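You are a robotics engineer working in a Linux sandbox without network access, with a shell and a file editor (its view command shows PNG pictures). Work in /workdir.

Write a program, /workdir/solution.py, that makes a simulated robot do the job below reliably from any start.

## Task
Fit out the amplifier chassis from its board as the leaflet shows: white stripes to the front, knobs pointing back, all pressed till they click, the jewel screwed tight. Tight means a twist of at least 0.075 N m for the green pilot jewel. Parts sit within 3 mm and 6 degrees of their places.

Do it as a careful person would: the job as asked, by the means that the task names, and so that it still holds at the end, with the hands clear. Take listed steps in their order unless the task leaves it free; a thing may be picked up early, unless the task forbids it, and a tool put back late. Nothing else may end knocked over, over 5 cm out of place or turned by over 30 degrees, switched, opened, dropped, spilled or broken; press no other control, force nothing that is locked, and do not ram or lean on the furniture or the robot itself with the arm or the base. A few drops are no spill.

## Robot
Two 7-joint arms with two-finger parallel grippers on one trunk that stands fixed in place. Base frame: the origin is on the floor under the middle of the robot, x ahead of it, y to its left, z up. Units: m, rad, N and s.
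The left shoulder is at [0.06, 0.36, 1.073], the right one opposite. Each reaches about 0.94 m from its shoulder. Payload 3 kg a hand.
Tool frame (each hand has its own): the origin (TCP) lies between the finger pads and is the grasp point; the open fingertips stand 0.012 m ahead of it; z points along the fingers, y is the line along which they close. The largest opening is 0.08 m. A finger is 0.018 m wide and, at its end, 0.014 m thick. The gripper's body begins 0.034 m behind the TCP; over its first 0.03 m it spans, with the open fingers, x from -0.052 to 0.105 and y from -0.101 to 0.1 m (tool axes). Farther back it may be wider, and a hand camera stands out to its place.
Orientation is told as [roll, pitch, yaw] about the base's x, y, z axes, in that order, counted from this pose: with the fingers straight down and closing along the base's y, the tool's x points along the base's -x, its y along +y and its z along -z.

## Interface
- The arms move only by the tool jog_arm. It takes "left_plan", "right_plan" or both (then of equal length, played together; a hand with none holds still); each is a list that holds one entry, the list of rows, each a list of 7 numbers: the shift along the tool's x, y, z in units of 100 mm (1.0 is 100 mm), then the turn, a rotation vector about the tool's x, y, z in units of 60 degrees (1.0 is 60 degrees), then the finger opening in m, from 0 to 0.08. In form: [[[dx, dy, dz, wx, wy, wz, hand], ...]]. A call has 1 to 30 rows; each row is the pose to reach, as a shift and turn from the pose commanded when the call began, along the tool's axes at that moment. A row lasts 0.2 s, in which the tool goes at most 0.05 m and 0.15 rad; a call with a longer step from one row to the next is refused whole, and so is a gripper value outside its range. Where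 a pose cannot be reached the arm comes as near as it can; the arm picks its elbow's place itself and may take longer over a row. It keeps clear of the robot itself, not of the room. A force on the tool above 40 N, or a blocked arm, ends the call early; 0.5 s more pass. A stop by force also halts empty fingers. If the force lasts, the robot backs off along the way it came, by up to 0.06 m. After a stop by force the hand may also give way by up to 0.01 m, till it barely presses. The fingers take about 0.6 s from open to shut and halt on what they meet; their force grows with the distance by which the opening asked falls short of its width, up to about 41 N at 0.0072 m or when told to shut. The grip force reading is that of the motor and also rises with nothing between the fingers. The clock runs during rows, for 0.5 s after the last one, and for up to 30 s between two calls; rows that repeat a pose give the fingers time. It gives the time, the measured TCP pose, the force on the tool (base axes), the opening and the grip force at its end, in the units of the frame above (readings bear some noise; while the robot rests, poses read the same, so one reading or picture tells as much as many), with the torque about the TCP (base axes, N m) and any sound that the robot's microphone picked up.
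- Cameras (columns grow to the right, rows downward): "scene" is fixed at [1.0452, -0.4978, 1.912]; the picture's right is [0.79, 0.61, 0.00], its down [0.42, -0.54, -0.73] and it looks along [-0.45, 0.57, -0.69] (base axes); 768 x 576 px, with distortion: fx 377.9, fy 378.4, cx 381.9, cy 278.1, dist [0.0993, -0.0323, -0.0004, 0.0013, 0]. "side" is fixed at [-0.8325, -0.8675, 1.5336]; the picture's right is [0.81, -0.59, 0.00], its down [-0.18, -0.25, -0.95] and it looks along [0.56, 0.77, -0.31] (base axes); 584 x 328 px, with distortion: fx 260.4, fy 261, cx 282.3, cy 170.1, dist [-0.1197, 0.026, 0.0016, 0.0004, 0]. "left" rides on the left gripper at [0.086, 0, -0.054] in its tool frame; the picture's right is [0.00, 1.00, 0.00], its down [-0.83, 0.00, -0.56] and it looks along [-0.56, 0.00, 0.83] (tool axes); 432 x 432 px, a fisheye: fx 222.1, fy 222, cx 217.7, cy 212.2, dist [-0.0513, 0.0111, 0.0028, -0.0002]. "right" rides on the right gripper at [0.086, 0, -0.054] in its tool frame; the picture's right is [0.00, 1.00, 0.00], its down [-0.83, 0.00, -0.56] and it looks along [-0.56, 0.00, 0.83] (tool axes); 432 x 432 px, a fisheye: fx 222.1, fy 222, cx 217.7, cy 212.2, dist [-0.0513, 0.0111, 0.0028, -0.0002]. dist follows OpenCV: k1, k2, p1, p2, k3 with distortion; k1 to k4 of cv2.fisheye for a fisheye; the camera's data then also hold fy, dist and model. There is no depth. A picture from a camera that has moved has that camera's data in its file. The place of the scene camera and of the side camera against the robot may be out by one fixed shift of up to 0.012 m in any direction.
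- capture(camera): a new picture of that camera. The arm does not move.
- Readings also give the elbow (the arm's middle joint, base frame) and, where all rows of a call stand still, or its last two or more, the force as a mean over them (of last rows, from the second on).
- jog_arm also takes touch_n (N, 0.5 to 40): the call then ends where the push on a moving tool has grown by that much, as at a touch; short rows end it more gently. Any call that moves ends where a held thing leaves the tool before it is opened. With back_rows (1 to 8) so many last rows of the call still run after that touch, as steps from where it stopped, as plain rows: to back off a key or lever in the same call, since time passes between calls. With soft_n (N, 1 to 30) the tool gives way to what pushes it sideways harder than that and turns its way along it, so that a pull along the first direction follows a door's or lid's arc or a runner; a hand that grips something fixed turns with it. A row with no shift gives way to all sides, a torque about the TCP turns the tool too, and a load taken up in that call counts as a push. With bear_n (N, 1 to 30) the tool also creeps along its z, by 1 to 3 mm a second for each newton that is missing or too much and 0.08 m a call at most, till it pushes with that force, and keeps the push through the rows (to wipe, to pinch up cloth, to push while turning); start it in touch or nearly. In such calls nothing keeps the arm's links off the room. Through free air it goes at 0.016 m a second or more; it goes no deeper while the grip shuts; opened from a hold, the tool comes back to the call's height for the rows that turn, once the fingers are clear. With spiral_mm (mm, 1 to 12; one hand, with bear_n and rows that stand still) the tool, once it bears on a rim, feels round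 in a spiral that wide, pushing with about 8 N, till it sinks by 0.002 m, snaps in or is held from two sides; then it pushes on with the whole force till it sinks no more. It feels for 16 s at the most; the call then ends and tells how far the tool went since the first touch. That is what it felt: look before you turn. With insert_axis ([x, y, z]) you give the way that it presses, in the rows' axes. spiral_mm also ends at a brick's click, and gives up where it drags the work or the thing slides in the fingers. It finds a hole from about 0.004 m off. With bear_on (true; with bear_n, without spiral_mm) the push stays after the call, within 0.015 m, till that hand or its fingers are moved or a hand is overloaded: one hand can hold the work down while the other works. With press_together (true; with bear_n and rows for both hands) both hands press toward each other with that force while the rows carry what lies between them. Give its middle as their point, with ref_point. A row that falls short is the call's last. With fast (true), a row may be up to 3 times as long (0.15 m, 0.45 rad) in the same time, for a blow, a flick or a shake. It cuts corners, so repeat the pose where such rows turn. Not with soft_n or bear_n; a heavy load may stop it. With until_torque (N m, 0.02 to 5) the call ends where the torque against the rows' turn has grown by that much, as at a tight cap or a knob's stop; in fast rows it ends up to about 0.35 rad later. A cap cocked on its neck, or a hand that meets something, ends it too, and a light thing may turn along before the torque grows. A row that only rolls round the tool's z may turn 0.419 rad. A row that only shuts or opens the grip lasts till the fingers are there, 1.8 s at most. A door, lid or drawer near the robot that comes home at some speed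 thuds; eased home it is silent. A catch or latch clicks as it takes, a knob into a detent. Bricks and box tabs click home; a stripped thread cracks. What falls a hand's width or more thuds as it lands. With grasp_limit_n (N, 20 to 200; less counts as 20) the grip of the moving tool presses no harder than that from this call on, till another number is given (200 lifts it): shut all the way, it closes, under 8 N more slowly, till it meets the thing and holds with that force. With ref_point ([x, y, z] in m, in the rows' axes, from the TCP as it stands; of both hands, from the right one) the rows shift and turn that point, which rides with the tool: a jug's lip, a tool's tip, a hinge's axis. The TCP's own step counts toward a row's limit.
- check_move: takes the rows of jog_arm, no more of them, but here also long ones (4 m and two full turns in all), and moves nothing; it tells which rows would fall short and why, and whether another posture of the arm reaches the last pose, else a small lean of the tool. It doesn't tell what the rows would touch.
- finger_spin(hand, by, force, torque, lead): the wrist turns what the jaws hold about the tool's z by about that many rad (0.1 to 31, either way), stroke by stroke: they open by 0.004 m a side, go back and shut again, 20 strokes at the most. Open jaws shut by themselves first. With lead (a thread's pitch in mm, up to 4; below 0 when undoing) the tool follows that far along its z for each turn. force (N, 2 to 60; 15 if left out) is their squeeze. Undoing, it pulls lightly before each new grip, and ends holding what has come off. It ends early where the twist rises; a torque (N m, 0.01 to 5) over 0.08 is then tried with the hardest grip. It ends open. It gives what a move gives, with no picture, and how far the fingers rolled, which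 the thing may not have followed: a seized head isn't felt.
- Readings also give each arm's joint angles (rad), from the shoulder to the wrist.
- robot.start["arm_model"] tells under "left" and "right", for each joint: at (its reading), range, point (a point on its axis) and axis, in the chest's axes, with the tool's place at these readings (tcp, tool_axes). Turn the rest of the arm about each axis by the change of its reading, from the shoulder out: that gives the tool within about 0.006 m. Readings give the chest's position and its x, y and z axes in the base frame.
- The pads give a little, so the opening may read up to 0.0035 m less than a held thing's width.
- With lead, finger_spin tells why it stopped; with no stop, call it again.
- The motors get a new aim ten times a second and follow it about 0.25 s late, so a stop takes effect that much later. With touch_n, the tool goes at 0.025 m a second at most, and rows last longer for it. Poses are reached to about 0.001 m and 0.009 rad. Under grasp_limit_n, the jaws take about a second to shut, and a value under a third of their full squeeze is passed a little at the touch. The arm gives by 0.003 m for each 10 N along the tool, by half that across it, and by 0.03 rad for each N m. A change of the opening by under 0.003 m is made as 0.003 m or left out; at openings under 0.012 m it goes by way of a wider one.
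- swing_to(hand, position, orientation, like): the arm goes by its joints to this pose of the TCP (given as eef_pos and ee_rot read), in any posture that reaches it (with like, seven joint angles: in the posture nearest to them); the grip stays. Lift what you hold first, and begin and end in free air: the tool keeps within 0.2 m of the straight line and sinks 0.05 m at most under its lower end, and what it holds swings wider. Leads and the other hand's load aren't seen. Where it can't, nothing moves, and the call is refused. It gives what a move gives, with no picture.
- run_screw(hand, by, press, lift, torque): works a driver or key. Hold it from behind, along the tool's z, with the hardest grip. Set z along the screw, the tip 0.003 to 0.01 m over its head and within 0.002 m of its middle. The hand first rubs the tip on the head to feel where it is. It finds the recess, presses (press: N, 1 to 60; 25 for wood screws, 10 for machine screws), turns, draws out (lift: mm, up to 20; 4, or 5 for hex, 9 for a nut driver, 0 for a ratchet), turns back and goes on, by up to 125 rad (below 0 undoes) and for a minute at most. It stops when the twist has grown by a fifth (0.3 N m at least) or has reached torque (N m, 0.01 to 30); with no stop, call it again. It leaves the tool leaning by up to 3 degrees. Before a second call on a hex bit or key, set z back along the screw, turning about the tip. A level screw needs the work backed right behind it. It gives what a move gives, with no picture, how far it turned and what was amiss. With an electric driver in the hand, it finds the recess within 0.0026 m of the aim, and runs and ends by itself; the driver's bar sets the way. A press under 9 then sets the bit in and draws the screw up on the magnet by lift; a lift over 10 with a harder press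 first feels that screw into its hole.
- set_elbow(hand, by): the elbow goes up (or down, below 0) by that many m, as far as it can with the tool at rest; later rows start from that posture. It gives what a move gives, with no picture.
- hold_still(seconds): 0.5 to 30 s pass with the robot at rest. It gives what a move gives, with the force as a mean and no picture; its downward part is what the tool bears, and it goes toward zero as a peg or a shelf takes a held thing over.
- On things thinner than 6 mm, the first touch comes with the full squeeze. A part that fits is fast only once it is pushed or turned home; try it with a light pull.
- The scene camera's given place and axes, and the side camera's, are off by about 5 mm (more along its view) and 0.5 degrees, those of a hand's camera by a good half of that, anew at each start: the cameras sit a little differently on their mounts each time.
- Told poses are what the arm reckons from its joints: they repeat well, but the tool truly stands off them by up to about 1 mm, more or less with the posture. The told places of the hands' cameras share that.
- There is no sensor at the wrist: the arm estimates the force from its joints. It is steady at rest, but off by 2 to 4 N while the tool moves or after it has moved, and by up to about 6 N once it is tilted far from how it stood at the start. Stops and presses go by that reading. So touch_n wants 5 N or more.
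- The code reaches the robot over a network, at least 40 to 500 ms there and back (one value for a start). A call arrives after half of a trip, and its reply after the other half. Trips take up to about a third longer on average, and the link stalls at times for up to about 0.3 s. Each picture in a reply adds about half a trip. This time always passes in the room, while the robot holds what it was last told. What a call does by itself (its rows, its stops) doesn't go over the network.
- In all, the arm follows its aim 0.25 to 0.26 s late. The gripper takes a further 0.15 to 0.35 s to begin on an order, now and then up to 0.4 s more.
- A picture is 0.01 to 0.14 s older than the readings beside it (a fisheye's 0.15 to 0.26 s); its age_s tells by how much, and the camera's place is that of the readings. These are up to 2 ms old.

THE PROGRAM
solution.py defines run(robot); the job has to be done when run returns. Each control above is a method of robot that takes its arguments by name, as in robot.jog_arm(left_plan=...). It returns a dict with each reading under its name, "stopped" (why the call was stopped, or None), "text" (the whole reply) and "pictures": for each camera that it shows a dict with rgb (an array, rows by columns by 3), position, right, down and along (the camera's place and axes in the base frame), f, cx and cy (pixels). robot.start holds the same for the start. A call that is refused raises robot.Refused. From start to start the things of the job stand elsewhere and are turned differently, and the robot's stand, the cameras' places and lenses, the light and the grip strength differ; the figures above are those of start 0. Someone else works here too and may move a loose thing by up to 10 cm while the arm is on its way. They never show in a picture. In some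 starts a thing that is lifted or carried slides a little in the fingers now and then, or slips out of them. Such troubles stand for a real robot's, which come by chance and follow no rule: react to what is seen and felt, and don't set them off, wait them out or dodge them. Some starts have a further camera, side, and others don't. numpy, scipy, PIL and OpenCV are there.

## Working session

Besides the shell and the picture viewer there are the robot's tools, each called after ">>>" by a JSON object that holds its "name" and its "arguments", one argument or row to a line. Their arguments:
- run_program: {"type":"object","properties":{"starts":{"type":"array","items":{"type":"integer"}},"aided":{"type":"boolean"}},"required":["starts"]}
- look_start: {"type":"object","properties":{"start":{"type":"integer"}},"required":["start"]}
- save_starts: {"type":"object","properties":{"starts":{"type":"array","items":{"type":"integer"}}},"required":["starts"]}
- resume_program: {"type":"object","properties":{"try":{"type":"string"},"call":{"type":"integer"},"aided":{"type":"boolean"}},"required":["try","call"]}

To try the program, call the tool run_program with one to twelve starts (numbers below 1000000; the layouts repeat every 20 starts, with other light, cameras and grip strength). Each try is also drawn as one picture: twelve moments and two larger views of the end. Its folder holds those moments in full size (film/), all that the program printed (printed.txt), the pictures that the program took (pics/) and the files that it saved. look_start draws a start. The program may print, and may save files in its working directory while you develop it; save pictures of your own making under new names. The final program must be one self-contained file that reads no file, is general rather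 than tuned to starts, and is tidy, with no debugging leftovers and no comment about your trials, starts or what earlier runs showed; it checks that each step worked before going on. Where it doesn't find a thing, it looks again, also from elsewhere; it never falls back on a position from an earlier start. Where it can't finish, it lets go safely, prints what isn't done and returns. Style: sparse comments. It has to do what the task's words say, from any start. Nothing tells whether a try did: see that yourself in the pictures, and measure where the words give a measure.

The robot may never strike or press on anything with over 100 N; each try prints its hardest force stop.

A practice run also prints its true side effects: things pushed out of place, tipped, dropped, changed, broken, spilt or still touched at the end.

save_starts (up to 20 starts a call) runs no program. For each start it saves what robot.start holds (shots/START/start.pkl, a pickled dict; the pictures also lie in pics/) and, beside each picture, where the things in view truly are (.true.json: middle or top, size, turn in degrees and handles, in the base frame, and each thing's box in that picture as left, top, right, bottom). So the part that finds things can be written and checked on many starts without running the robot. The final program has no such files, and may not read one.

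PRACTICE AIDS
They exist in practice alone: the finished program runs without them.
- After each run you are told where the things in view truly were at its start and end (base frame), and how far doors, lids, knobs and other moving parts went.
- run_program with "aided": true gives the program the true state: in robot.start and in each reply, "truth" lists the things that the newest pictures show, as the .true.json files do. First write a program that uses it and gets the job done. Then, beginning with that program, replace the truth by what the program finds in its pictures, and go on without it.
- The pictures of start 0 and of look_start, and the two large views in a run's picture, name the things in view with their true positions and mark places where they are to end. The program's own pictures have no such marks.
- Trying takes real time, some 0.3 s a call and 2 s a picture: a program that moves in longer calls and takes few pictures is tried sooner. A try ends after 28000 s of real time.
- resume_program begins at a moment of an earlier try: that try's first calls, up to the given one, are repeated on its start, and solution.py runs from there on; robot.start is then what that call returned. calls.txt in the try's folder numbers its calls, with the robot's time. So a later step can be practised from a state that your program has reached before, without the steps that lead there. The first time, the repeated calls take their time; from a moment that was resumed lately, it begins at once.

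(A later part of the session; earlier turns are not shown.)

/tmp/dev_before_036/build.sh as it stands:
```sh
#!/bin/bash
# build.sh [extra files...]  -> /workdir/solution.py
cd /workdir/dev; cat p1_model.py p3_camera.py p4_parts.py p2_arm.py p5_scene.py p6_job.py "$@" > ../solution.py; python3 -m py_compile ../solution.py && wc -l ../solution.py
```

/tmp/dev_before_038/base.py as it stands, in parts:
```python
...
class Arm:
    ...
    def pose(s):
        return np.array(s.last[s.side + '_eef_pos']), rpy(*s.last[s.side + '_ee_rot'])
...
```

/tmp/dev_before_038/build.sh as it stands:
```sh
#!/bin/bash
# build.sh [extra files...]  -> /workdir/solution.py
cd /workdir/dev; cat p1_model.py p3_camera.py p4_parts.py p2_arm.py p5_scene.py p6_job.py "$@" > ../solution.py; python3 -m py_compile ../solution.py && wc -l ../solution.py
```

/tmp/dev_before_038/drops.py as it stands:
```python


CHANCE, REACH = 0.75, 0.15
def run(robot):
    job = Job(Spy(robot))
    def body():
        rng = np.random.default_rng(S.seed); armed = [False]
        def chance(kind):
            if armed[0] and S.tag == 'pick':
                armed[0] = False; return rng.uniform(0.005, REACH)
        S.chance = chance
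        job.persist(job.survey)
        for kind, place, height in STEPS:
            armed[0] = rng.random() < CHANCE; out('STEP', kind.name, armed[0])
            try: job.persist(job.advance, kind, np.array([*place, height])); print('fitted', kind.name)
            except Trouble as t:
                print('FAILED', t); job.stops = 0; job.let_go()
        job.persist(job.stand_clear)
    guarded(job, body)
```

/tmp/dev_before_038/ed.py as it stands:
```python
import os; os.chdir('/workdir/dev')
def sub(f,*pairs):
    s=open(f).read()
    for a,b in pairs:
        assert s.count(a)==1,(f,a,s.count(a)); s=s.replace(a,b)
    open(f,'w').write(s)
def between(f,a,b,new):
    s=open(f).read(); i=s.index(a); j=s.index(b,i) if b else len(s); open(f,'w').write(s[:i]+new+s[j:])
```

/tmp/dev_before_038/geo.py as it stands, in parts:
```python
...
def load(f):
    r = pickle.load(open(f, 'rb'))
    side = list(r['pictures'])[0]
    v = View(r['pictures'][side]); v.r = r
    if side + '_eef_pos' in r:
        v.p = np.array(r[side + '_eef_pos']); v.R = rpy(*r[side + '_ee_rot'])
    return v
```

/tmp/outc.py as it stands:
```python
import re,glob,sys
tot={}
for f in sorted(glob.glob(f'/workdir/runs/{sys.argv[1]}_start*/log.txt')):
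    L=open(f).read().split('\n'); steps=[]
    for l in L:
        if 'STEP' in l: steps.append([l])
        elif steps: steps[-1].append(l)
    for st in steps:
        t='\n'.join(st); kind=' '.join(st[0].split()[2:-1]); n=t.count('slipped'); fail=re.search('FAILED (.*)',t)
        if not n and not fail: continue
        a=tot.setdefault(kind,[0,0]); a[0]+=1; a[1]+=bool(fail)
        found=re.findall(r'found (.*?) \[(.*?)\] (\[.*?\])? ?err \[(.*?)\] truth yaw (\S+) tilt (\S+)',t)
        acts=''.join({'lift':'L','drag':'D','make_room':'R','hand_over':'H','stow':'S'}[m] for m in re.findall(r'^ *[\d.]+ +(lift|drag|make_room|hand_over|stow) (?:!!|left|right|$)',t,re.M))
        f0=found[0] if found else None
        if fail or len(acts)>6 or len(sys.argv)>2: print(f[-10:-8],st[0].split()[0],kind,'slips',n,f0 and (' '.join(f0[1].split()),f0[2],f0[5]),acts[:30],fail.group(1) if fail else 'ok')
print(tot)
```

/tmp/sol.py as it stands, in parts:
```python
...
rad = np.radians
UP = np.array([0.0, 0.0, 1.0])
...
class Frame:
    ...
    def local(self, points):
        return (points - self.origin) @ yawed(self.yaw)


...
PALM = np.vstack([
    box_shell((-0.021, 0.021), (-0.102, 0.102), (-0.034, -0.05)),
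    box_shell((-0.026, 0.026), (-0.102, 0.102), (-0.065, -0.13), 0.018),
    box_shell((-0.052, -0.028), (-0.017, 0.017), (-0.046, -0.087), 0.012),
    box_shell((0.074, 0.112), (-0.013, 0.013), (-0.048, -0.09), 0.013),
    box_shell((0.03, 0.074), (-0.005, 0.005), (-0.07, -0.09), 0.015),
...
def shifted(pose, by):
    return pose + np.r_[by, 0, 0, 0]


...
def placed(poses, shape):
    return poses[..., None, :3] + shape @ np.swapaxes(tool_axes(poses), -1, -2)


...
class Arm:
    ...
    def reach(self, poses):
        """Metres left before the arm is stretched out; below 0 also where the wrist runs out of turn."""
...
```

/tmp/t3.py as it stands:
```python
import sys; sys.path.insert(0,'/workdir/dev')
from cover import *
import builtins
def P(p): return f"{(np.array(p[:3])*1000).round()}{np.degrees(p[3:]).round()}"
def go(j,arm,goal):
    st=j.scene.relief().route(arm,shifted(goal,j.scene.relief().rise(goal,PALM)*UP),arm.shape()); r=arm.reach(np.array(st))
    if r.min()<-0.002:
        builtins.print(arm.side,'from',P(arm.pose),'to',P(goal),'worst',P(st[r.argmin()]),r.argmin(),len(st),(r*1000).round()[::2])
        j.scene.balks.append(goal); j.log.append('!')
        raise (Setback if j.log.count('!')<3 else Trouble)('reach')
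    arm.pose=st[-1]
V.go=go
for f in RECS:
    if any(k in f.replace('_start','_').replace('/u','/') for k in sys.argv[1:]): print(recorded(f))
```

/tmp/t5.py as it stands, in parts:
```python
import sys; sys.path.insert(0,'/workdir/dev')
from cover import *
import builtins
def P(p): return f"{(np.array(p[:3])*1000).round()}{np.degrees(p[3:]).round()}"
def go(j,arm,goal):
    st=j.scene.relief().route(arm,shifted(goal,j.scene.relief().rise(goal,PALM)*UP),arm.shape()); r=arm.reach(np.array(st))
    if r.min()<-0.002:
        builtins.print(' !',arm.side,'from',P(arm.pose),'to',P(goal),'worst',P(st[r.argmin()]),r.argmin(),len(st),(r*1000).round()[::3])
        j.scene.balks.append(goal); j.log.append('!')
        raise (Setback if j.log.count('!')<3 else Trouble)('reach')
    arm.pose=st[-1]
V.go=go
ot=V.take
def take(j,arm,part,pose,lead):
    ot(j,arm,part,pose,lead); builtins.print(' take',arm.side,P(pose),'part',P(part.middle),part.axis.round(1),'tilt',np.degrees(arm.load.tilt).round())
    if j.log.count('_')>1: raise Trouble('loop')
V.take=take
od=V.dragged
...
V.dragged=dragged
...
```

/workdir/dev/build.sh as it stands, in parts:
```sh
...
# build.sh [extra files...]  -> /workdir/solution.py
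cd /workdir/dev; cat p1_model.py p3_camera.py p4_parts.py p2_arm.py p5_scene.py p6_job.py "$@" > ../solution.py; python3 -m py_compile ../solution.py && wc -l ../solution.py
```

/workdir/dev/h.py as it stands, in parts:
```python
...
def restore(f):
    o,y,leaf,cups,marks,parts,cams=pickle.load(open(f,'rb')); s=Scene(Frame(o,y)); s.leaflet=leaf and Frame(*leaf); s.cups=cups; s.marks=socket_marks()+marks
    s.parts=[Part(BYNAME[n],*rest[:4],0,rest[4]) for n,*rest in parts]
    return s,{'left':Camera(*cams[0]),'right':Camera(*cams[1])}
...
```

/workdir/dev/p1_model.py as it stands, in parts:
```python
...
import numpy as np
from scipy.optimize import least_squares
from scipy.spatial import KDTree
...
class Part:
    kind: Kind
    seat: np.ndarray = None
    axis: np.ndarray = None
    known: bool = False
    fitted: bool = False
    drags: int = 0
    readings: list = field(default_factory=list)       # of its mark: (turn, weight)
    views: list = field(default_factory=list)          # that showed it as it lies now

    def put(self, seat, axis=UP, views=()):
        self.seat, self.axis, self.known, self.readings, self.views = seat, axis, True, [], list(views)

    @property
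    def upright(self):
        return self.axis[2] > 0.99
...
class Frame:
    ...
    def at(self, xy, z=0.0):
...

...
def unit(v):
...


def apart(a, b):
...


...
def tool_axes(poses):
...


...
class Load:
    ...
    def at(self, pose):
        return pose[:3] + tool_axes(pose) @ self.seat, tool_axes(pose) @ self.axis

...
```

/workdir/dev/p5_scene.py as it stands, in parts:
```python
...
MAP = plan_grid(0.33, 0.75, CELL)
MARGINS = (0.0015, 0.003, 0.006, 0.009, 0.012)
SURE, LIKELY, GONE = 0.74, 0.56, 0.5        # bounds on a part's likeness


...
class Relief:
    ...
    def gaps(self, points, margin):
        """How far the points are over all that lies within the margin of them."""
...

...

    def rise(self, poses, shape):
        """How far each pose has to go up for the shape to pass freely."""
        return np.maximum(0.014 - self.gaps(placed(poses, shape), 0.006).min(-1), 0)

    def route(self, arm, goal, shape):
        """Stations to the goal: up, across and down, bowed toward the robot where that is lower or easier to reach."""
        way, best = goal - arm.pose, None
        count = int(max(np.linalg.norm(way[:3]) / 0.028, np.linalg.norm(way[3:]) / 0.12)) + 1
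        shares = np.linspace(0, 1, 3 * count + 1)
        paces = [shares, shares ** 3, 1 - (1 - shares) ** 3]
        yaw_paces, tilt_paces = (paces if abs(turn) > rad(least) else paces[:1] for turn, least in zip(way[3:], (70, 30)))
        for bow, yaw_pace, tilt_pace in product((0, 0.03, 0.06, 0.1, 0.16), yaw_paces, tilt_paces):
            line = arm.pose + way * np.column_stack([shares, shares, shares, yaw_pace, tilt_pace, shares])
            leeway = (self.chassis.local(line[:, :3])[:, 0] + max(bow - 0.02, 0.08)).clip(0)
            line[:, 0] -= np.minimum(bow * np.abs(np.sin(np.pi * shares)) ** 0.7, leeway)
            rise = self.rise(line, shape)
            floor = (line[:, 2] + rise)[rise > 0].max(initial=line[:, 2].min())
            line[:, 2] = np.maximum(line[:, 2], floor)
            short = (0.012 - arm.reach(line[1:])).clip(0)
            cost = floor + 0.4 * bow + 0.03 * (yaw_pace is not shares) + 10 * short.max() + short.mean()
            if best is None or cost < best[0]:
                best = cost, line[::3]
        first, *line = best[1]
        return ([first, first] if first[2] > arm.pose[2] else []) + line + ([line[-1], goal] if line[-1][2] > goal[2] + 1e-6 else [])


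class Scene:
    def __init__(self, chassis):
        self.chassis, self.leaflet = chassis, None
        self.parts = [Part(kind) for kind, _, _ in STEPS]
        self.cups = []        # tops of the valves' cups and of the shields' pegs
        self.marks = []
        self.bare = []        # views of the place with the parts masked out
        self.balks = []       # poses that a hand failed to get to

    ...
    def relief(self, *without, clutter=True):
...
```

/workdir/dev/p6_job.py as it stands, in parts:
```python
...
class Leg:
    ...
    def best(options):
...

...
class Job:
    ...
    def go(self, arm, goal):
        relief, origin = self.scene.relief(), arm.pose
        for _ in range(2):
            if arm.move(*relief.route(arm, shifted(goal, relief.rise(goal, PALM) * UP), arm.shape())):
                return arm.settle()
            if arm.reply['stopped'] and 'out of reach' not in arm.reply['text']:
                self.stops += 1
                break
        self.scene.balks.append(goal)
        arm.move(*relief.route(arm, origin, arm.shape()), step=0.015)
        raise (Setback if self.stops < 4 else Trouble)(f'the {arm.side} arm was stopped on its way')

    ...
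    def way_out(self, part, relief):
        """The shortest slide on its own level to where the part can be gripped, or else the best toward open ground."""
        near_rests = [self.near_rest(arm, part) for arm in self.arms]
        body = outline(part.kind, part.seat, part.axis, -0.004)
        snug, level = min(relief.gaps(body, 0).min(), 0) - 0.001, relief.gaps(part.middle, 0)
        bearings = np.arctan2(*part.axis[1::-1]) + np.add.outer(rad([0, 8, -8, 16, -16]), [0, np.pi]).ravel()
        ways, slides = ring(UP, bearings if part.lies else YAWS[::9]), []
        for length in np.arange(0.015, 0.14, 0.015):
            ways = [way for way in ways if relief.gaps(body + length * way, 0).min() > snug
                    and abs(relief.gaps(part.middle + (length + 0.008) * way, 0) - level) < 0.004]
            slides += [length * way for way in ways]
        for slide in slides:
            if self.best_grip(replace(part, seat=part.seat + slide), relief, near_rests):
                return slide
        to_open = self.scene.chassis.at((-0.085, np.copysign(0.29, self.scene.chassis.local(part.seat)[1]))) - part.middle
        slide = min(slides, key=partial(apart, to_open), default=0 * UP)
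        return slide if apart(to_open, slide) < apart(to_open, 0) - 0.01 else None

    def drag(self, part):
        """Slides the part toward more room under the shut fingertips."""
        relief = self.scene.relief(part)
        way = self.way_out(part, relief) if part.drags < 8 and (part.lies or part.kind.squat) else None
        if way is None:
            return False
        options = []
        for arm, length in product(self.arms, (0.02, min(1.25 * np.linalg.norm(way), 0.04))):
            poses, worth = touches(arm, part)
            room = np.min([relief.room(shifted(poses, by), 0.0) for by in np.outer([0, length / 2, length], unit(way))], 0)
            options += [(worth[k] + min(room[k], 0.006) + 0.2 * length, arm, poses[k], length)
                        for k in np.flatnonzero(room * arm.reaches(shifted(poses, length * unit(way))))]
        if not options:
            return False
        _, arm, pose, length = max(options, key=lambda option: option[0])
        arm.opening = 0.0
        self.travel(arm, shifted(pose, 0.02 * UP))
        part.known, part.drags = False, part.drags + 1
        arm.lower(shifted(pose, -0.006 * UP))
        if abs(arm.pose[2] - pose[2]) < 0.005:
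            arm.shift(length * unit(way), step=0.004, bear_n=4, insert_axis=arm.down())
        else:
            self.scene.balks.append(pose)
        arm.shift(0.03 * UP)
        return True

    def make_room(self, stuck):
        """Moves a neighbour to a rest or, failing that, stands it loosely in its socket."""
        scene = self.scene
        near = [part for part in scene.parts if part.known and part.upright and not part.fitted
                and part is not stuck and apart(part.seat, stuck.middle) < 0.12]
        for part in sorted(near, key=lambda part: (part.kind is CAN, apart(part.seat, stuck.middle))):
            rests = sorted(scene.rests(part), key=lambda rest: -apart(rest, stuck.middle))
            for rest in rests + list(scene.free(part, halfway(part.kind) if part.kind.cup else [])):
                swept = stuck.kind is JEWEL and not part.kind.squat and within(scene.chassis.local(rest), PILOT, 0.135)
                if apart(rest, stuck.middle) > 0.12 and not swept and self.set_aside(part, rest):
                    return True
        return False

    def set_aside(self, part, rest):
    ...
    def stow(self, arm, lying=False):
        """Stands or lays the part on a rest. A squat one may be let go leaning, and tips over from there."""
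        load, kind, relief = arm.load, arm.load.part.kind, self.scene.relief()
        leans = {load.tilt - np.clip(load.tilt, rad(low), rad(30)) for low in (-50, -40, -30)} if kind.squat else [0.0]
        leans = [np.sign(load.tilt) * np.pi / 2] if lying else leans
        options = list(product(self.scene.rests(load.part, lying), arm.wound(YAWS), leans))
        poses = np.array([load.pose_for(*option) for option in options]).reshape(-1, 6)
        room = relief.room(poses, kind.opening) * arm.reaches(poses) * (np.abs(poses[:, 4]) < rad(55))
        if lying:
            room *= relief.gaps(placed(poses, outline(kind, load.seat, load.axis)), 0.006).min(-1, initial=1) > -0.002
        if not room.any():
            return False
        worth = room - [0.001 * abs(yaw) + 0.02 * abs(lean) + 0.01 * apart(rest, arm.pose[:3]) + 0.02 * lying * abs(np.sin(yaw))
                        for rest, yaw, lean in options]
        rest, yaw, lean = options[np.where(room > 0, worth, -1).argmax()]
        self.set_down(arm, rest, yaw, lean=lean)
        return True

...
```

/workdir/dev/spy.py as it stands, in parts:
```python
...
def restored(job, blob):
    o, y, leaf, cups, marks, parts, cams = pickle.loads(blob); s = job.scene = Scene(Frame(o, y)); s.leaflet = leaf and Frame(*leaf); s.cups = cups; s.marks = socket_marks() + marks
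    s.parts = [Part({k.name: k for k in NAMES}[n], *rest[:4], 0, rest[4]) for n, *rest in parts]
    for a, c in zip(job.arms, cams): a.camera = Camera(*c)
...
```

```bash
cd /workdir/dev; export OMP_NUM_THREADS=1 OPENBLAS_NUM_THREADS=1; cat > /tmp/e7.py <<'EOF'
import sys; sys.path.insert(0,'/workdir/dev')
from ed import *
between('p5_scene.py',"            floor = (line[:, 2] + rise)","        first, *line = best[1]",'''            floors = maximum_filter1d(np.where(rise > 0, line[:, 2] + rise, line[:, 2].min()), 7)
            arch = np.minimum(np.maximum.accumulate(floors), np.maximum.accumulate(floors[::-1])[::-1])
            for floor, price in ((floors.max(), 0), (arch, 0.1)):
                path = np.column_stack([line[:, :2], np.maximum(line[:, 2], floor), line[:, 3:]])
                short = (0.012 - arm.reach(path[1:])).clip(0)
                cost = floors.max() + price + 0.4 * bow + 0.03 * (yaw_pace is not shares) + 10 * short.max() + short.mean()
                options.append((cost, path[::3]))
''')
sub('p5_scene.py',("way, best = goal - arm.pose, None","way, options = goal - arm.pose, []"),("first, *line = best[1]","first, *line = min(options, key=lambda option: option[0])[1]"))
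sub('p1_model.py',("from scipy.optimize","from scipy.ndimage import maximum_filter1d\nfrom scipy.optimize"),
("    drags: int = 0\n","    drags: list = field(default_factory=list)\n"))
sub('p6_job.py',("part.drags < 8","len(part.drags) < 8"),
("part.known, part.drags = False, part.drags + 1","part.known, part.drags = False, part.drags + [unit(way)]"),
("""        for length in np.arange(0.015, 0.14, 0.015):
            ways =""","""        ways = [way for way in ways if all(way @ last > -0.7 for last in part.drags[-1:])]
        for length in np.arange(0.015, 0.14, 0.015):
            ways ="""),
("""and self.set_aside(part, rest):
                    return True""","""and self.set_aside(part, rest):
                    stuck.drags = []
                    return True"""),
("""        worth = room - [0.001 * abs(yaw) + 0.02 * abs(lean) + 0.01 * apart(rest, arm.pose[:3]) + 0.02 * lying * abs(np.sin(yaw))
                        for rest, yaw, lean in options]
""","""        away, aside, _ = load.at(poses)[1].T
        worth = (room - 0.001 * np.abs(poses[:, 3]) - 0.01 * apart(poses, arm.pose) - 0.02 * np.hypot(away, aside)
                 - (0.005 * away if kind.squat else 0.02 * np.abs(aside)))
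"""))
sub('p1_model.py',("return pose[:3] + tool_axes(pose) @ self.seat","return pose[..., :3] + tool_axes(pose) @ self.seat"))
sub('h.py',("*rest[:4],0,rest[4]","*rest[:4],[],rest[4]")); sub('spy.py',("*rest[:4], 0, rest[4]","*rest[:4], [], rest[4]"))
EOF
python3 /tmp/e7.py; python3 /tmp/t5.py 1,8 3,4 > /tmp/a.txt & python3 /tmp/t5.py 4,4 5,4; wait; cat /tmp/a.txt
```

```text
 drag [20. -0.  0.][] [848. 332. 911.][]
 take left [865. 335. 917.][-165.  -10.  -10.] part [848. 332. 911.][] [1.  0.3 0. ] tilt -100.0
 ! left from [865. 335. 942.][-165.  -10.  -10.] to [ 660.    3. 1147.][ 90. -90.   0.] worst [ 865.  335. 1104.][-165.  -10.  -10.] 0 41 [-10.  30.  61.  83.  99. 107. 100.  75.  51.  36.  40.  70. 125. 182.]
 ! left from [865. 335. 942.][-165.  -10.  -10.] to [ 660.    3. 1147.][ 90. -90.   0.] worst [ 865.  335. 1104.][-165.  -10.  -10.] 0 41 [-10.  30.  61.  83.  99. 107. 100.  75.  51.  36.  40.  70. 125. 182.]
 ! left from [865. 335. 942.][-165.  -10.  -10.] to [ 660.    3. 1147.][ 90. -90.   0.] worst [ 865.  335. 1104.][-165.  -10.  -10.] 0 41 [-10.  30.  61.  83.  99. 107. 100.  75.  51.  36.  40.  70. 125. 182.]
(4, 4) power valve mid [832. 332. 911.] [1.  0.3 0. ] DL!!! reach 9s
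 drag [40. -1.  0.][] [790. 257. 911.][]
(5, 4) rectifier mid [758. 257. 911.] [1.  0.3 0. ] D there is no way to move the rectifier 7s
 drag [-29.  28.   0.][] [705. 352. 906.][]
 drag [-29.  28.   0.][] [682. 374. 906.][]
 drag [  9. -36.   0.][] [689. 345. 906.][]
 take left [691. 342. 911.][-60. -30.   0.] part [689. 345. 906.][] [ 0.5 -0.9  0. ] tilt 60.0
(1, 8) knob mid [728. 329. 906.] [ 0.5 -0.9  0. ] FDDRDRLSF 15s
 drag [19.  5.  0.][] [847. 261. 911.][]
 take left [867. 270. 919.][ 15.   0. -20.] part [847. 261. 911.][] [1.  0.3 0. ] tilt 90.0
 ! left from [867. 270. 944.][ 15.   0. -20.] to [ 660.    9. 1149.][-90.  90.   0.] worst [ 867.  270. 1068.][ 15.   0. -20.] 0 23 [ -5. 105. 204. 247. 266. 261. 227. 193.]
 ! left from [867. 270. 944.][ 15.   0. -20.] to [ 660.    9. 1149.][-90.  90.   0.] worst [ 867.  270. 1068.][ 15.   0. -20.] 0 23 [ -5. 105. 204. 247. 266. 261. 227. 193.]
 ! left from [867. 270. 944.][ 15.   0. -20.] to [ 660.    9. 1149.][-90.  90.   0.] worst [ 867.  270. 1068.][ 15.   0. -20.] 0 23 [ -5. 105. 204. 247. 266. 261. 227. 193.]
(3, 4) power valve mid [832. 257. 911.] [1.  0.3 0. ] cFRDl!!! reach 14s
```

```bash
cd /workdir/dev; export OMP_NUM_THREADS=1 OPENBLAS_NUM_THREADS=1; cat > /tmp/e8.py <<'EOF'
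import sys; sys.path.insert(0,'/workdir/dev')
from ed import *
between('p5_scene.py',"    def rise(","class Scene:",'''    def rise(self, poses, shape, margin=BERTH):
        """How far each pose has to go up for the shape to pass freely."""
        return np.maximum(0.014 - self.gaps(placed(poses, shape), margin).min(-1), 0)

    def paths(self, arm, goal, margin):
        """(cost, poses) of ways to the goal, bowed toward the robot and turning early or late by various amounts."""
        way, shape = goal - arm.pose, arm.shape()
        count = int(max(np.linalg.norm(way[:3]) / 0.028, np.linalg.norm(way[3:]) / 0.12)) + 1
        shares = np.linspace(0, 1, 3 * count + 1)
        paces = [shares, shares ** 3, 1 - (1 - shares) ** 3]
        yaw_paces, tilt_paces = (paces if abs(turn) > rad(least) else paces[:1] for turn, least in zip(way[3:], (70, 30)))
        for bow, yaw_pace, tilt_pace in product((0, 0.03, 0.06, 0.1, 0.16), yaw_paces, tilt_paces):
            line = arm.pose + way * np.column_stack([shares, shares, shares, yaw_pace, tilt_pace, shares])
            leeway = (self.chassis.local(line[:, :3])[:, 0] + max(bow - 0.02, 0.08)).clip(0)
            line[:, 0] -= np.minimum(bow * np.abs(np.sin(np.pi * shares)) ** 0.7, leeway)
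            rise = self.rise(line, shape, margin)
            floors = maximum_filter1d(np.where(rise > 0, line[:, 2] + rise, line[:, 2].min()), 7)
            arch = np.minimum(np.maximum.accumulate(floors), np.maximum.accumulate(floors[::-1])[::-1])
            line[:, 2] = np.maximum(line[:, 2], arch if margin < BERTH else floors.max())
            short = (0.012 - arm.reach(line[1:])).clip(0)
            yield floors.max() + 0.4 * bow + 0.03 * (yaw_pace is not shares) + 10 * short.max() + short.mean(), line[::3]

    def route(self, arm, goal):
        """Stations to the goal: up, across and down, or closer over things where the arm cannot reach that high."""
        for margin in (BERTH, MARGINS[0]):
            end = shifted(goal, self.rise(goal, PALM, margin) * UP)
            first, *line = path = min(self.paths(arm, end, margin), key=lambda option: option[0])[1]
            if arm.reach(path).min() > 0.003:
                break
        return ([first, first] if first[2] > arm.pose[2] else []) + line + ([line[-1], end] if line[-1][2] > end[2] + 1e-6 else [])


''')
sub('p5_scene.py',("MARGINS = (0.0015, 0.003, 0.006, 0.009, 0.012)\n","MARGINS = (0.0015, 0.003, 0.006, 0.009, 0.012)\nBERTH = 0.006\n"))
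sub('p6_job.py',("relief.route(arm, shifted(goal, relief.rise(goal, PALM) * UP), arm.shape())","relief.route(arm, goal)"),("relief.route(arm, origin, arm.shape())","relief.route(arm, origin)"))
for f in('cover.py','/tmp/t5.py','/tmp/t3.py'): sub(f,("route(arm,shifted(goal,j.scene.relief().rise(goal,PALM)*UP),arm.shape())","route(arm,goal)"))
EOF
python3 /tmp/e8.py; (python3 /tmp/t5.py 3,4; python3 /tmp/t3.py 035_36/055) > /tmp/a.txt & python3 /tmp/t5.py 4,4 ; wait; cat /tmp/a.txt
```

```text
 drag [20. -0.  0.][] [848. 332. 911.][]
 take left [865. 335. 917.][-165.  -10.  -10.] part [848. 332. 911.][] [1.  0.3 0. ] tilt -100.0
(4, 4) power valve mid [832. 332. 911.] [1.  0.3 0. ] DLHHSF 7s
 drag [19.  5.  0.][] [847. 261. 911.][]
 take left [867. 270. 919.][ 15.   0. -20.] part [847. 261. 911.][] [1.  0.3 0. ] tilt 90.0
(3, 4) power valve mid [832. 257. 911.] [1.  0.3 0. ] cFRDlHHSF 12s
035_36/055 power valve: power valve [893. 328. 905.] [ 0.9  0.1 -0.3] -> L_LHHSF
```

```bash
cd /workdir/dev; export OMP_NUM_THREADS=1 OPENBLAS_NUM_THREADS=1; ./build.sh spy.py && time python3 mock.py; tail -1 /tmp/mock/log.txt; grep -c fitted /tmp/mock/log.txt; grep " plan " /tmp/mock/log.txt | cut -c8-150; ./build.sh spy.py drops.py
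```

```text
1842 ../solution.py
 343.6 >> 1718 rows 12 clicked
13
plan #14 (1s) jewel [ 680. -225.  895.] right take/put/tilt/turn [ 20. -40.  15. 300.] rest [697.  45. 943.] mark 0 0.00
plan #16 (0s) jewel [697.  45. 943.] left take/put/tilt/turn [-35. -40.   0. 355.] rest None mark 0 0.00
plan #19 (0s) knob [680. 290. 895.] left take/put/tilt/turn [-20. -60.  20.   0.] rest None mark 40 0.30
plan #25 (0s) knob [680. 365. 895.] left take/put/tilt/turn [10. 35. 10.  0.] rest None mark -25 0.30
plan #31 (0s) power valve [825. 290. 909.] left take/put/tilt/turn [-50. -65.  15.   0.] rest None mark 15 0.30
plan #37 (0s) power valve [825. 365. 909.] left take/put/tilt/turn [ 80.  85.   0. 345.] rest [825. 290. 909.] mark -20 0.30
plan #42 (1s) power valve [825. 290. 909.] left take/put/tilt/turn [-70. -55.  20.   0.] rest None mark -15 0.40
plan #48 (0s) rectifier [750. 290. 909.] left take/put/tilt/turn [-20.  10.   0.   0.] rest None mark -30 0.30
plan #54 (0s) filter can [750. 365. 909.] left take/put/tilt/turn [55. 30.  0.  0.] rest None mark 25 0.30
plan #60 (0s) preamp valve [ 825. -172.  905.] right take/put/tilt/turn [ 50.  40.   5. 350.] rest None mark 0 0.00
plan #63 (0s) preamp valve [ 825. -227.  905.] right take/put/tilt/turn [35. 35.  0.  0.] rest None mark 0 0.00
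plan #66 (0s) preamp valve [ 825. -282.  905.] right take/put/tilt/turn [ 0. 35.  0. 35.] rest None mark 0 0.00
plan #69 (0s) shield [ 750. -172.  895.] right take/put/tilt/turn [ 50.  35.   5. 345.] rest None mark 0 0.00
plan #72 (0s) shield [ 750. -227.  895.] right take/put/tilt/turn [-40.  35.   0.  75.] rest None mark 0 0.00
plan #75 (0s) shield [ 750. -282.  895.] right take/put/tilt/turn [ 0. 30.  0. 30.] rest None mark 0 0.00
1861 ../solution.py
real	0m14.892s
user	0m14.198s
sys	0m0.688s
```

>>> {"name": "run_program", "arguments": {
  "starts": [47,48,49,50,51,52],
  "aided": true
}}

```text
start 47: the program ran to its end; ended at 7868 s after 2931 calls; force stops 2, the hardest at 43 N; side effects: va knob0 on the floor; picture: runs/038_start47/film.png
truly, at the start (base frame, m): blue filter can middle [0.75, 0.365, 0.934], turned -65.0 degrees; brown-based rectifier valve middle [0.75, 0.29, 0.937], turned -120.0 degrees; tall power valve middle [0.825, 0.29, 0.947], turned -75.0 degrees; tall power valve middle [0.825, 0.365, 0.947], turned -110.0 degrees; small preamp valve middle [0.825, -0.172, 0.924], turned -90.0 degrees; small preamp valve middle [0.825, -0.227, 0.924], turned -90.0 degrees; small preamp valve middle [0.825, -0.282, 0.924], turned -90.0 degrees; valve shield middle [0.75, -0.172, 0.926], turned -90.0 degrees; valve shield middle [0.75, -0.227, 0.926], turned -90.0 degrees; valve shield middle [0.75, -0.282, 0.926], turned -90.0 degrees; oxblood pointer knob middle [0.68, 0.29, 0.904], turned -50.0 degrees; oxblood pointer knob middle [0.68, 0.365, 0.904], turned -115.0 degrees; green pilot jewel middle [0.68, -0.225, 0.903], turned -90.0 degrees; amplifier chassis middle [0.763, 0.05, 0.954], turned -90.0 degrees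; amplifier kit board middle [0.755, 0.05, 0.894], turned -90.0 degrees
truly, at the end (base frame, m): blue filter can middle [0.752, 0.2, 0.986], turned -89.0 degrees; brown-based rectifier valve middle [0.765, 0.149, 0.964], turned -129.0 degrees; tall power valve middle [0.816, 0.019, 0.995], turned -92.0 degrees; tall power valve middle [0.816, 0.089, 0.995], turned -92.0 degrees; small preamp valve middle [0.748, -0.086, 0.975], turned 103.0 degrees; valve shield middle [0.747, -0.085, 0.976], turned 112.0 degrees; valve shield middle [0.747, 0.025, 0.976], turned -14.0 degrees; valve shield middle [0.747, -0.03, 0.976], turned -55.0 degrees; oxblood pointer knob middle [-0.205, 0.625, 0.009], turned -121.0 degrees; oxblood pointer knob middle [0.697, 0.0, 0.954], turned -91.0 degrees; green pilot jewel middle [0.697, 0.16, 0.955], turned -151.0 degrees; amplifier chassis middle [0.763, 0.05, 0.954], turned -90.0 degrees; amplifier kit board middle [0.755, 0.05, 0.894], turned -90.0 degrees; flux cleaner spray trigger middle [0.955, -0.39, 1.06], turned to -0.0 degrees (shut 0.0, open 20.0); amplifier leaflet middle [0.758, 0.643, 1.013], turned -89.0 degrees; pedal enclosure middle [0.925, -0.24, 0.895], turned 180.0 degrees
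truly, parts that move: flux cleaner spray trigger turns from 0 (shut) to 20 (open) degrees: -0 at the start, -0 to -0 on the way, -0 at the end; cell tester test button slides from 0 (shut) to 4 (open) mm: -0 at the start, -0 to -0 on the way, -0 at the end; tester bay spring contact slides from 0 (shut) to 5 (open) mm: -0 at the start, -0 to -0 on the way, -0 at the end
728.8 >> FAILED no knob was found
1502.2 >> FAILED there is no way to move the rectifier

start 48: the program ran to its end; ended at 2932 s after 1192 calls; force stops 0; side effects: va can on the floor; va knob0 on the floor; picture: runs/038_start48/film.png
truly, at the start (base frame, m): blue filter can middle [0.75, 0.365, 0.934], turned -65.0 degrees; brown-based rectifier valve middle [0.75, 0.29, 0.937], turned -120.0 degrees; tall power valve middle [0.825, 0.29, 0.947], turned -75.0 degrees; tall power valve middle [0.825, 0.365, 0.947], turned -110.0 degrees; small preamp valve middle [0.825, -0.172, 0.924], turned -90.0 degrees; small preamp valve middle [0.825, -0.227, 0.924], turned -90.0 degrees; small preamp valve middle [0.825, -0.282, 0.924], turned -90.0 degrees; valve shield middle [0.75, -0.172, 0.926], turned -90.0 degrees; valve shield middle [0.75, -0.227, 0.926], turned -90.0 degrees; valve shield middle [0.75, -0.282, 0.926], turned -90.0 degrees; oxblood pointer knob middle [0.68, 0.29, 0.904], turned -50.0 degrees; oxblood pointer knob middle [0.68, 0.365, 0.904], turned -115.0 degrees; green pilot jewel middle [0.68, -0.225, 0.903], turned -90.0 degrees; amplifier chassis middle [0.763, 0.05, 0.954], turned -90.0 degrees; amplifier kit board middle [0.755, 0.05, 0.894], turned -90.0 degrees
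truly, at the end (base frame, m): blue filter can middle [0.738, 0.308, 0.016], turned 86.0 degrees; brown-based rectifier valve middle [0.747, 0.125, 0.985], turned -92.0 degrees; tall power valve middle [0.816, 0.09, 0.995], turned -88.0 degrees; tall power valve middle [0.776, 0.268, 0.911], turned -62.0 degrees; small preamp valve middle [0.747, -0.085, 0.975], turned 138.0 degrees; valve shield middle [0.109, -0.169, 0.06], turned 109.0 degrees; valve shield middle [0.747, 0.025, 0.976], turned -9.0 degrees; valve shield middle [0.747, -0.03, 0.976], turned -39.0 degrees; oxblood pointer knob middle [0.697, 0.0, 0.954], turned -91.0 degrees; green pilot jewel middle [0.697, 0.16, 0.955], turned -150.0 degrees; amplifier chassis middle [0.763, 0.05, 0.954], turned -90.0 degrees; amplifier kit board middle [0.755, 0.05, 0.894], turned -90.0 degrees; amplifier leaflet middle [0.735, 0.647, 1.013], turned -90.0 degrees; pedal enclosure middle [0.925, -0.24, 0.895], turned 180.0 degrees
truly, parts that move: flux cleaner spray trigger turns from 0 (shut) to 20 (open) degrees: -0 at the start, -0 to -0 on the way, -0 at the end; cell tester test button slides from 0 (shut) to 4 (open) mm: -0 at the start, -0 to -0 on the way, -0 at the end; tester bay spring contact slides from 0 (shut) to 5 (open) mm: -0 at the start, -0 to -0 on the way, -0 at the end; power supply voltage selector turns from 0 (shut) to 270 (open) degrees: 0 at the start, 0 to 0 on the way, 0 at the end
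717.4 >> FAILED no knob was found
894.5 >> FAILED there is no way to move the power valve

start 49: the program ran to its end; ended at 1961 s after 855 calls; force stops 2, the hardest at 41 N; side effects: va shield0 on the floor; picture: runs/038_start49/film.png
truly, at the start (base frame, m): blue filter can middle [0.75, 0.365, 0.934], turned -65.0 degrees; brown-based rectifier valve middle [0.75, 0.29, 0.937], turned -120.0 degrees; tall power valve middle [0.825, 0.29, 0.947], turned -75.0 degrees; tall power valve middle [0.825, 0.365, 0.947], turned -110.0 degrees; small preamp valve middle [0.825, -0.172, 0.924], turned -90.0 degrees; small preamp valve middle [0.825, -0.227, 0.924], turned -90.0 degrees; small preamp valve middle [0.825, -0.282, 0.924], turned -90.0 degrees; valve shield middle [0.75, -0.172, 0.926], turned -90.0 degrees; valve shield middle [0.75, -0.227, 0.926], turned -90.0 degrees; valve shield middle [0.75, -0.282, 0.926], turned -90.0 degrees; oxblood pointer knob middle [0.68, 0.29, 0.904], turned -50.0 degrees; oxblood pointer knob middle [0.68, 0.365, 0.904], turned -115.0 degrees; green pilot jewel middle [0.68, -0.225, 0.903], turned -90.0 degrees; flux cleaner spray trigger middle [0.955, -0.389, 1.06], turned to -0.0 degrees (shut 0.0, open 20.0); amplifier chassis middle [0.763, 0.05, 0.954], turned -90.0 degrees
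truly, at the end (base frame, m): 
truly, parts that move: flux cleaner spray trigger turns from 0 (shut) to 20 (open) degrees: -0 at the start, -0 to -0 on the way, -0 at the end; cell tester test button slides from 0 (shut) to 4 (open) mm: -0 at the start, -0 to -0 on the way, -0 at the end; tester bay spring contact slides from 0 (shut) to 5 (open) mm: -0 at the start, -0 to -0 on the way, -0 at the end
925.1 >> FAILED there is no way to move the rectifier
1226.2 >> FAILED no filter can was found

start 50: the program ran to its end; ended at 1793 s after 924 calls; force stops 2, the hardest at 43 N; side effects: va knob0 on the floor; picture: runs/038_start50/film.png
truly, at the start (base frame, m): blue filter can middle [0.75, 0.365, 0.934], turned -65.0 degrees; brown-based rectifier valve middle [0.75, 0.29, 0.937], turned -120.0 degrees; tall power valve middle [0.825, 0.29, 0.947], turned -75.0 degrees; tall power valve middle [0.825, 0.365, 0.947], turned -110.0 degrees; small preamp valve middle [0.825, -0.172, 0.924], turned -90.0 degrees; small preamp valve middle [0.825, -0.227, 0.924], turned -90.0 degrees; small preamp valve middle [0.825, -0.282, 0.924], turned -90.0 degrees; valve shield middle [0.75, -0.172, 0.926], turned -90.0 degrees; valve shield middle [0.75, -0.227, 0.926], turned -90.0 degrees; valve shield middle [0.75, -0.282, 0.926], turned -90.0 degrees; oxblood pointer knob middle [0.68, 0.29, 0.904], turned -50.0 degrees; oxblood pointer knob middle [0.68, 0.365, 0.904], turned -115.0 degrees; green pilot jewel middle [0.68, -0.225, 0.903], turned -90.0 degrees; amplifier chassis middle [0.763, 0.05, 0.954], turned -90.0 degrees; amplifier kit board middle [0.755, 0.05, 0.894], turned -90.0 degrees
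truly, at the end (base frame, m): blue filter can middle [0.747, 0.195, 0.982], turned -91.0 degrees; brown-based rectifier valve middle [0.747, 0.125, 0.985], turned -91.0 degrees; tall power valve middle [0.816, 0.09, 0.995], turned -93.0 degrees; tall power valve middle [0.816, 0.02, 0.995], turned -91.0 degrees; small preamp valve middle [0.747, -0.085, 0.975], turned -40.0 degrees; valve shield middle [0.747, 0.025, 0.976], turned -104.0 degrees; valve shield middle [0.748, -0.085, 0.976], turned 169.0 degrees; valve shield middle [0.747, -0.03, 0.976], turned -55.0 degrees; oxblood pointer knob middle [0.697, 0.0, 0.954], turned -92.0 degrees; green pilot jewel middle [0.697, 0.16, 0.955], turned -152.0 degrees; amplifier chassis middle [0.763, 0.05, 0.954], turned -90.0 degrees; amplifier kit board middle [0.755, 0.05, 0.894], turned -90.0 degrees; pedal enclosure middle [0.925, -0.24, 0.895], turned 180.0 degrees; amplifier leaflet middle [0.786, 0.644, 1.013], turned -90.0 degrees
truly, parts that move: flux cleaner spray trigger turns from 0 (shut) to 20 (open) degrees: -0 at the start, -0 to -0 on the way, -0 at the end; cell tester test button slides from 0 (shut) to 4 (open) mm: -0 at the start, -0 to -0 on the way, -0 at the end; tester bay spring contact slides from 0 (shut) to 5 (open) mm: -0 at the start, -0 to -0 on the way, -0 at the end
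662.2 >> FAILED no knob was found

start 51: the program ran to its end; ended at 3280 s after 1619 calls; force stops 2, the hardest at 41 N; side effects: va shield0 on the floor; va shield1 on the floor; picture: runs/038_start51/film.png
truly, at the start (base frame, m): blue filter can middle [0.75, 0.365, 0.934], turned -65.0 degrees; brown-based rectifier valve middle [0.75, 0.29, 0.937], turned -120.0 degrees; tall power valve middle [0.825, 0.29, 0.947], turned -75.0 degrees; tall power valve middle [0.825, 0.365, 0.947], turned -110.0 degrees; small preamp valve middle [0.825, -0.172, 0.924], turned -90.0 degrees; small preamp valve middle [0.825, -0.227, 0.924], turned -90.0 degrees; small preamp valve middle [0.825, -0.282, 0.924], turned -90.0 degrees; valve shield middle [0.75, -0.172, 0.926], turned -90.0 degrees; valve shield middle [0.75, -0.227, 0.926], turned -90.0 degrees; valve shield middle [0.75, -0.282, 0.926], turned -90.0 degrees; oxblood pointer knob middle [0.68, 0.29, 0.904], turned -50.0 degrees; oxblood pointer knob middle [0.68, 0.365, 0.904], turned -115.0 degrees; green pilot jewel middle [0.68, -0.225, 0.903], turned -90.0 degrees; flux cleaner spray trigger middle [0.955, -0.389, 1.06], turned to -0.0 degrees (shut 0.0, open 20.0); flux cleaner spray middle [0.955, -0.42, 0.992], turned -90.0 degrees; amplifier chassis middle [0.763, 0.05, 0.954], turned -90.0 degrees
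truly, at the end (base frame, m): blue filter can middle [0.747, 0.195, 0.982], turned -91.0 degrees; brown-based rectifier valve middle [0.748, 0.125, 0.985], turned -90.0 degrees; tall power valve middle [0.816, 0.09, 0.995], turned -92.0 degrees; tall power valve middle [0.816, 0.02, 0.995], turned -93.0 degrees; small preamp valve middle [0.747, -0.085, 0.975], turned 147.0 degrees; small preamp valve middle [0.747, -0.03, 0.975], turned -159.0 degrees; valve shield middle [-0.238, -0.228, 0.014], turned -31.0 degrees; valve shield middle [0.857, -0.079, 0.014], turned -116.0 degrees; valve shield middle [0.747, 0.025, 0.976], turned -56.0 degrees; oxblood pointer knob middle [0.697, 0.0, 0.954], turned -89.0 degrees; oxblood pointer knob middle [0.697, -0.06, 0.954], turned -92.0 degrees; green pilot jewel middle [0.697, 0.16, 0.955], turned -150.0 degrees; amplifier chassis middle [0.763, 0.05, 0.954], turned -90.0 degrees; amplifier kit board middle [0.755, 0.05, 0.894], turned -90.0 degrees; flux cleaner spray trigger middle [0.955, -0.389, 1.06], turned to -0.0 degrees (shut 0.0, open 20.0); amplifier leaflet middle [0.737, 0.649, 1.013], turned -90.0 degrees
truly, parts that move: flux cleaner spray trigger turns from 0 (shut) to 20 (open) degrees: -0 at the start, -0 to -0 on the way, -0 at the end; cell tester test button slides from 0 (shut) to 4 (open) mm: -0 at the start, -0 to -0 on the way, -0 at the end; tester bay spring contact slides from 0 (shut) to 5 (open) mm: -0 at the start, -0 to -0 on the way, -0 at the end; power supply voltage selector turns from 0 (shut) to 270 (open) degrees: 0 at the start, 0 to 0 on the way, 0 at the end
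3123.0 >> FAILED no shield was found
3269.5 >> FAILED no shield was found

start 52: the program ran to its end; ended at 3853 s after 1541 calls; force stops 0; side effects: va can on the floor; va shield0 on the floor; va shield2 on the floor; picture: runs/038_start52/film.png
truly, at the start (base frame, m): blue filter can middle [0.75, 0.365, 0.934], turned -65.0 degrees; brown-based rectifier valve middle [0.75, 0.29, 0.937], turned -120.0 degrees; tall power valve middle [0.825, 0.29, 0.947], turned -75.0 degrees; tall power valve middle [0.825, 0.365, 0.947], turned -110.0 degrees; small preamp valve middle [0.825, -0.172, 0.924], turned -90.0 degrees; small preamp valve middle [0.825, -0.227, 0.924], turned -90.0 degrees; small preamp valve middle [0.825, -0.282, 0.924], turned -90.0 degrees; valve shield middle [0.75, -0.172, 0.926], turned -90.0 degrees; valve shield middle [0.75, -0.227, 0.926], turned -90.0 degrees; valve shield middle [0.75, -0.282, 0.926], turned -90.0 degrees; oxblood pointer knob middle [0.68, 0.29, 0.904], turned -50.0 degrees; oxblood pointer knob middle [0.68, 0.365, 0.904], turned -115.0 degrees; green pilot jewel middle [0.68, -0.225, 0.903], turned -90.0 degrees; amplifier chassis middle [0.763, 0.05, 0.954], turned -90.0 degrees; amplifier kit board middle [0.755, 0.05, 0.894], turned -90.0 degrees
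truly, at the end (base frame, m): blue filter can middle [0.23, 0.256, 0.016], turned 168.0 degrees; brown-based rectifier valve middle [0.746, 0.125, 0.985], turned -92.0 degrees; tall power valve middle [0.896, 0.29, 0.904], turned 152.0 degrees; tall power valve middle [0.815, 0.09, 0.995], turned -93.0 degrees; small preamp valve middle [0.747, 0.025, 0.975], turned -112.0 degrees; small preamp valve middle [0.788, -0.169, 0.905], turned -131.0 degrees; small preamp valve middle [0.825, -0.282, 0.924], turned -90.0 degrees; valve shield middle [0.608, -0.06, 0.014], turned -28.0 degrees; valve shield middle [0.747, 0.025, 0.976], turned -12.0 degrees; valve shield middle [0.516, 0.027, 0.014], turned -161.0 degrees; oxblood pointer knob middle [0.697, 0.0, 0.954], turned -90.0 degrees; oxblood pointer knob middle [0.697, -0.06, 0.954], turned -90.0 degrees; green pilot jewel middle [0.697, 0.16, 0.955], turned -151.0 degrees; amplifier chassis middle [0.763, 0.05, 0.954], turned -90.0 degrees; amplifier kit board middle [0.755, 0.05, 0.894], turned -90.0 degrees; amplifier leaflet middle [0.751, 0.643, 1.013], turned -87.0 degrees
truly, parts that move: flux cleaner spray trigger turns from 0 (shut) to 20 (open) degrees: -0 at the start, -0 to -0 on the way, -0 at the end; cell tester test button slides from 0 (shut) to 4 (open) mm: -0 at the start, -0 to -0 on the way, -0 at the end; tester bay spring contact slides from 0 (shut) to 5 (open) mm: -0 at the start, -0 to -0 on the way, -0 at the end
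756.9 >> FAILED there is no way to move the power valve
1252.0 >> FAILED no filter can was found
```

```bash
cd /workdir/dev; python3 /tmp/outc.py 038 | cut -c1-175; cat lg; for s in 47 48 49 50 51 52; do echo == $s; grep -E "DROP|FAILED" ../runs/038_start$s/log.txt | grep -B1 "was found" | cut -c1-110; done
```

```text
47 586.1 knob slips 0 None  no knob was found
47 1074.2 rectifier slips 1 ('768.3 198.8 974.8', '[-0.02, -0.96, -0.27]', '111') LDLDLDLDLDLDLDLDLDLR there is no way to move the rectifier
47 1502.2 filter can slips 1 ('752. 365.4 908.7', '', '0')  too many tries failed
47 7448.8 preamp valve slips 1 ('755.2 -113.9 952.6', '[-1.0, 0.1, -0.01]', '90') LLSHSHS ok
48 574.0 knob slips 0 None  no knob was found
48 771.7 power valve slips 1 ('810.3 282.5 912.', '[-0.87, -0.49, -0.02]', '92') LDLDLDLR there is no way to move the power valve
48 1197.3 filter can slips 1 None  no filter can was found
48 1588.5 preamp valve slips 1 ('784.4 -182.9 901.3', '[0.02, -0.99, 0.17]', '91') LDLDLDLLSHSLLSHSHS ok
48 2708.2 shield slips 0 None  no shield was found
49 593.4 rectifier slips 1 ('767. 199.3 979.5', '[0.05, -0.94, -0.35]', '110') LDLDLDLDLDLDLDLDLDLR there is no way to move the rectifier
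49 925.1 filter can slips 0 ('736.4 195. 958.4', '', '0')  no filter can was found
49 1756.6 shield slips 0 None  no shield was found
50 532.8 knob slips 0 None  no knob was found
50 894.1 filter can slips 1 ('711.8 273.8 910.3', '[0.23, 0.97, 0.02]', '90') LLSHSHS ok
50 1184.6 preamp valve slips 1 ('690.4 -196.3 907.6', '[0.23, 0.97, 0.04]', '90') LDLRLLSHSHS ok
50 1389.0 shield slips 1 ('691.1 -196.2 907.3', '[0.22, 0.98, 0.04]', '90') LLSHSHS ok
51 532.0 power valve slips 1 ('789.6 330.9 910.', '[-0.01, -1.0, 0.03]', '92') LDLRLLLLSHSLLSHSHS ok
51 903.8 rectifier slips 1 ('750.2 120.6 964.1', '[0.48, 0.14, 0.86]', '24') LLSLDLLSHSHS ok
51 1405.7 filter can slips 1 ('714.3 328.5 911.6', '[-0.71, -0.71, -0.04]', '90') LLSHSHS ok
51 1661.8 preamp valve slips 1 ('776.6 -200.5 903.5', '[-0.04, -0.99, 0.1]', '91') LLDDLLDDLLDDLLDDLLLLDDLLSLLLLS ok
51 2103.7 preamp valve slips 1 ('765.6 -150.1 905.2', '[-1.0, -0.0, -0.0]', '91') LDLRLDLDLDLDLLSHSSHSSHSSHSSHSS ok
51 2877.5 shield slips 1 ('728. -204.5 909.', '[-0.81, 0.59, -0.03]', '90') LLSHSHS no shield was found
51 3123.0 shield slips 0 None  no shield was found
52 608.2 power valve slips 1 ('716.7 330.3 910.3', '[-1.0, -0.1, -0.02]', '91') LLSHSHSLDLR there is no way to move the power valve
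52 756.9 rectifier slips 1 ('769.1 277.2 911.6', '[0.94, -0.32, -0.1]', '94') LLSHSLLSHSHS ok
52 1056.1 filter can slips 1 None  no filter can was found
52 1331.9 preamp valve slips 1 ('758.7 -147.7 905.', '', '0')  too many tries failed
52 2116.6 preamp valve slips 0 ('758.6 -147.5 905.', '', '0')  too many tries failed
52 3278.1 shield slips 1 None  no shield was found
52 3557.1 shield slips 0 None  no shield was found
{'jewel': [5, 0], 'knob': [11, 3], 'power valve': [7, 2], 'rectifier': [5, 2], 'filter can': [6, 4], 'preamp valve': [16, 2], 'shield': [13, 6]}
#!/bin/bash
# lg RUN [from] [to]
sed 's/stopped in row [0-9]* ([a-z]* hand): the force on the tool changed.*/T/; s/stopped in row [0-9]* ([a-z]* hand)//; s/  */ /g; s/^ //' /workdir/runs/$1/log.txt | grep -v -E 'look_round|place_leaflet' | awk -v a=${2:-0} -v b=${3:-99999} '$1+0>=a && $1+0<=b || $1+0==0' | cut -c1-${W:-190}
== 47
 365.3   DROP at [626.1 157.5 955.3] thud
 728.8 >> FAILED no knob was found
== 48
 353.2   DROP at [624.1 157.5 956.8] thud
 717.4 >> FAILED no knob was found
--
1210.8   DROP at [ 697.5  317.6 1000.4] None
1397.6 >> FAILED no filter can was found
--
2415.4   DROP at [ 685.2 -181.  1004.6] None
2914.4 >> FAILED no shield was found
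== 49
 925.1 >> FAILED there is no way to move the rectifier
1226.2 >> FAILED no filter can was found
--
1409.4   DROP at [ 624.9 -106.1  997. ] thud, thud
1947.3 >> FAILED no shield was found
== 50
 343.0   DROP at [626.6 236.8 936.3] thud, thud, thud, thud
 662.2 >> FAILED no knob was found
== 51
2968.9   DROP at [ 685.3   -4.6 1050.8] thud, thud
3123.0 >> FAILED no shield was found
3269.5 >> FAILED no shield was found
== 52
1070.4   DROP at [ 688.5  293.3 1007.4] None
1252.0 >> FAILED no filter can was found
--
3291.5   DROP at [ 749.4 -155.8 1016. ] None
3557.1 >> FAILED no shield was found
3844.0 >> FAILED no shield was found
```

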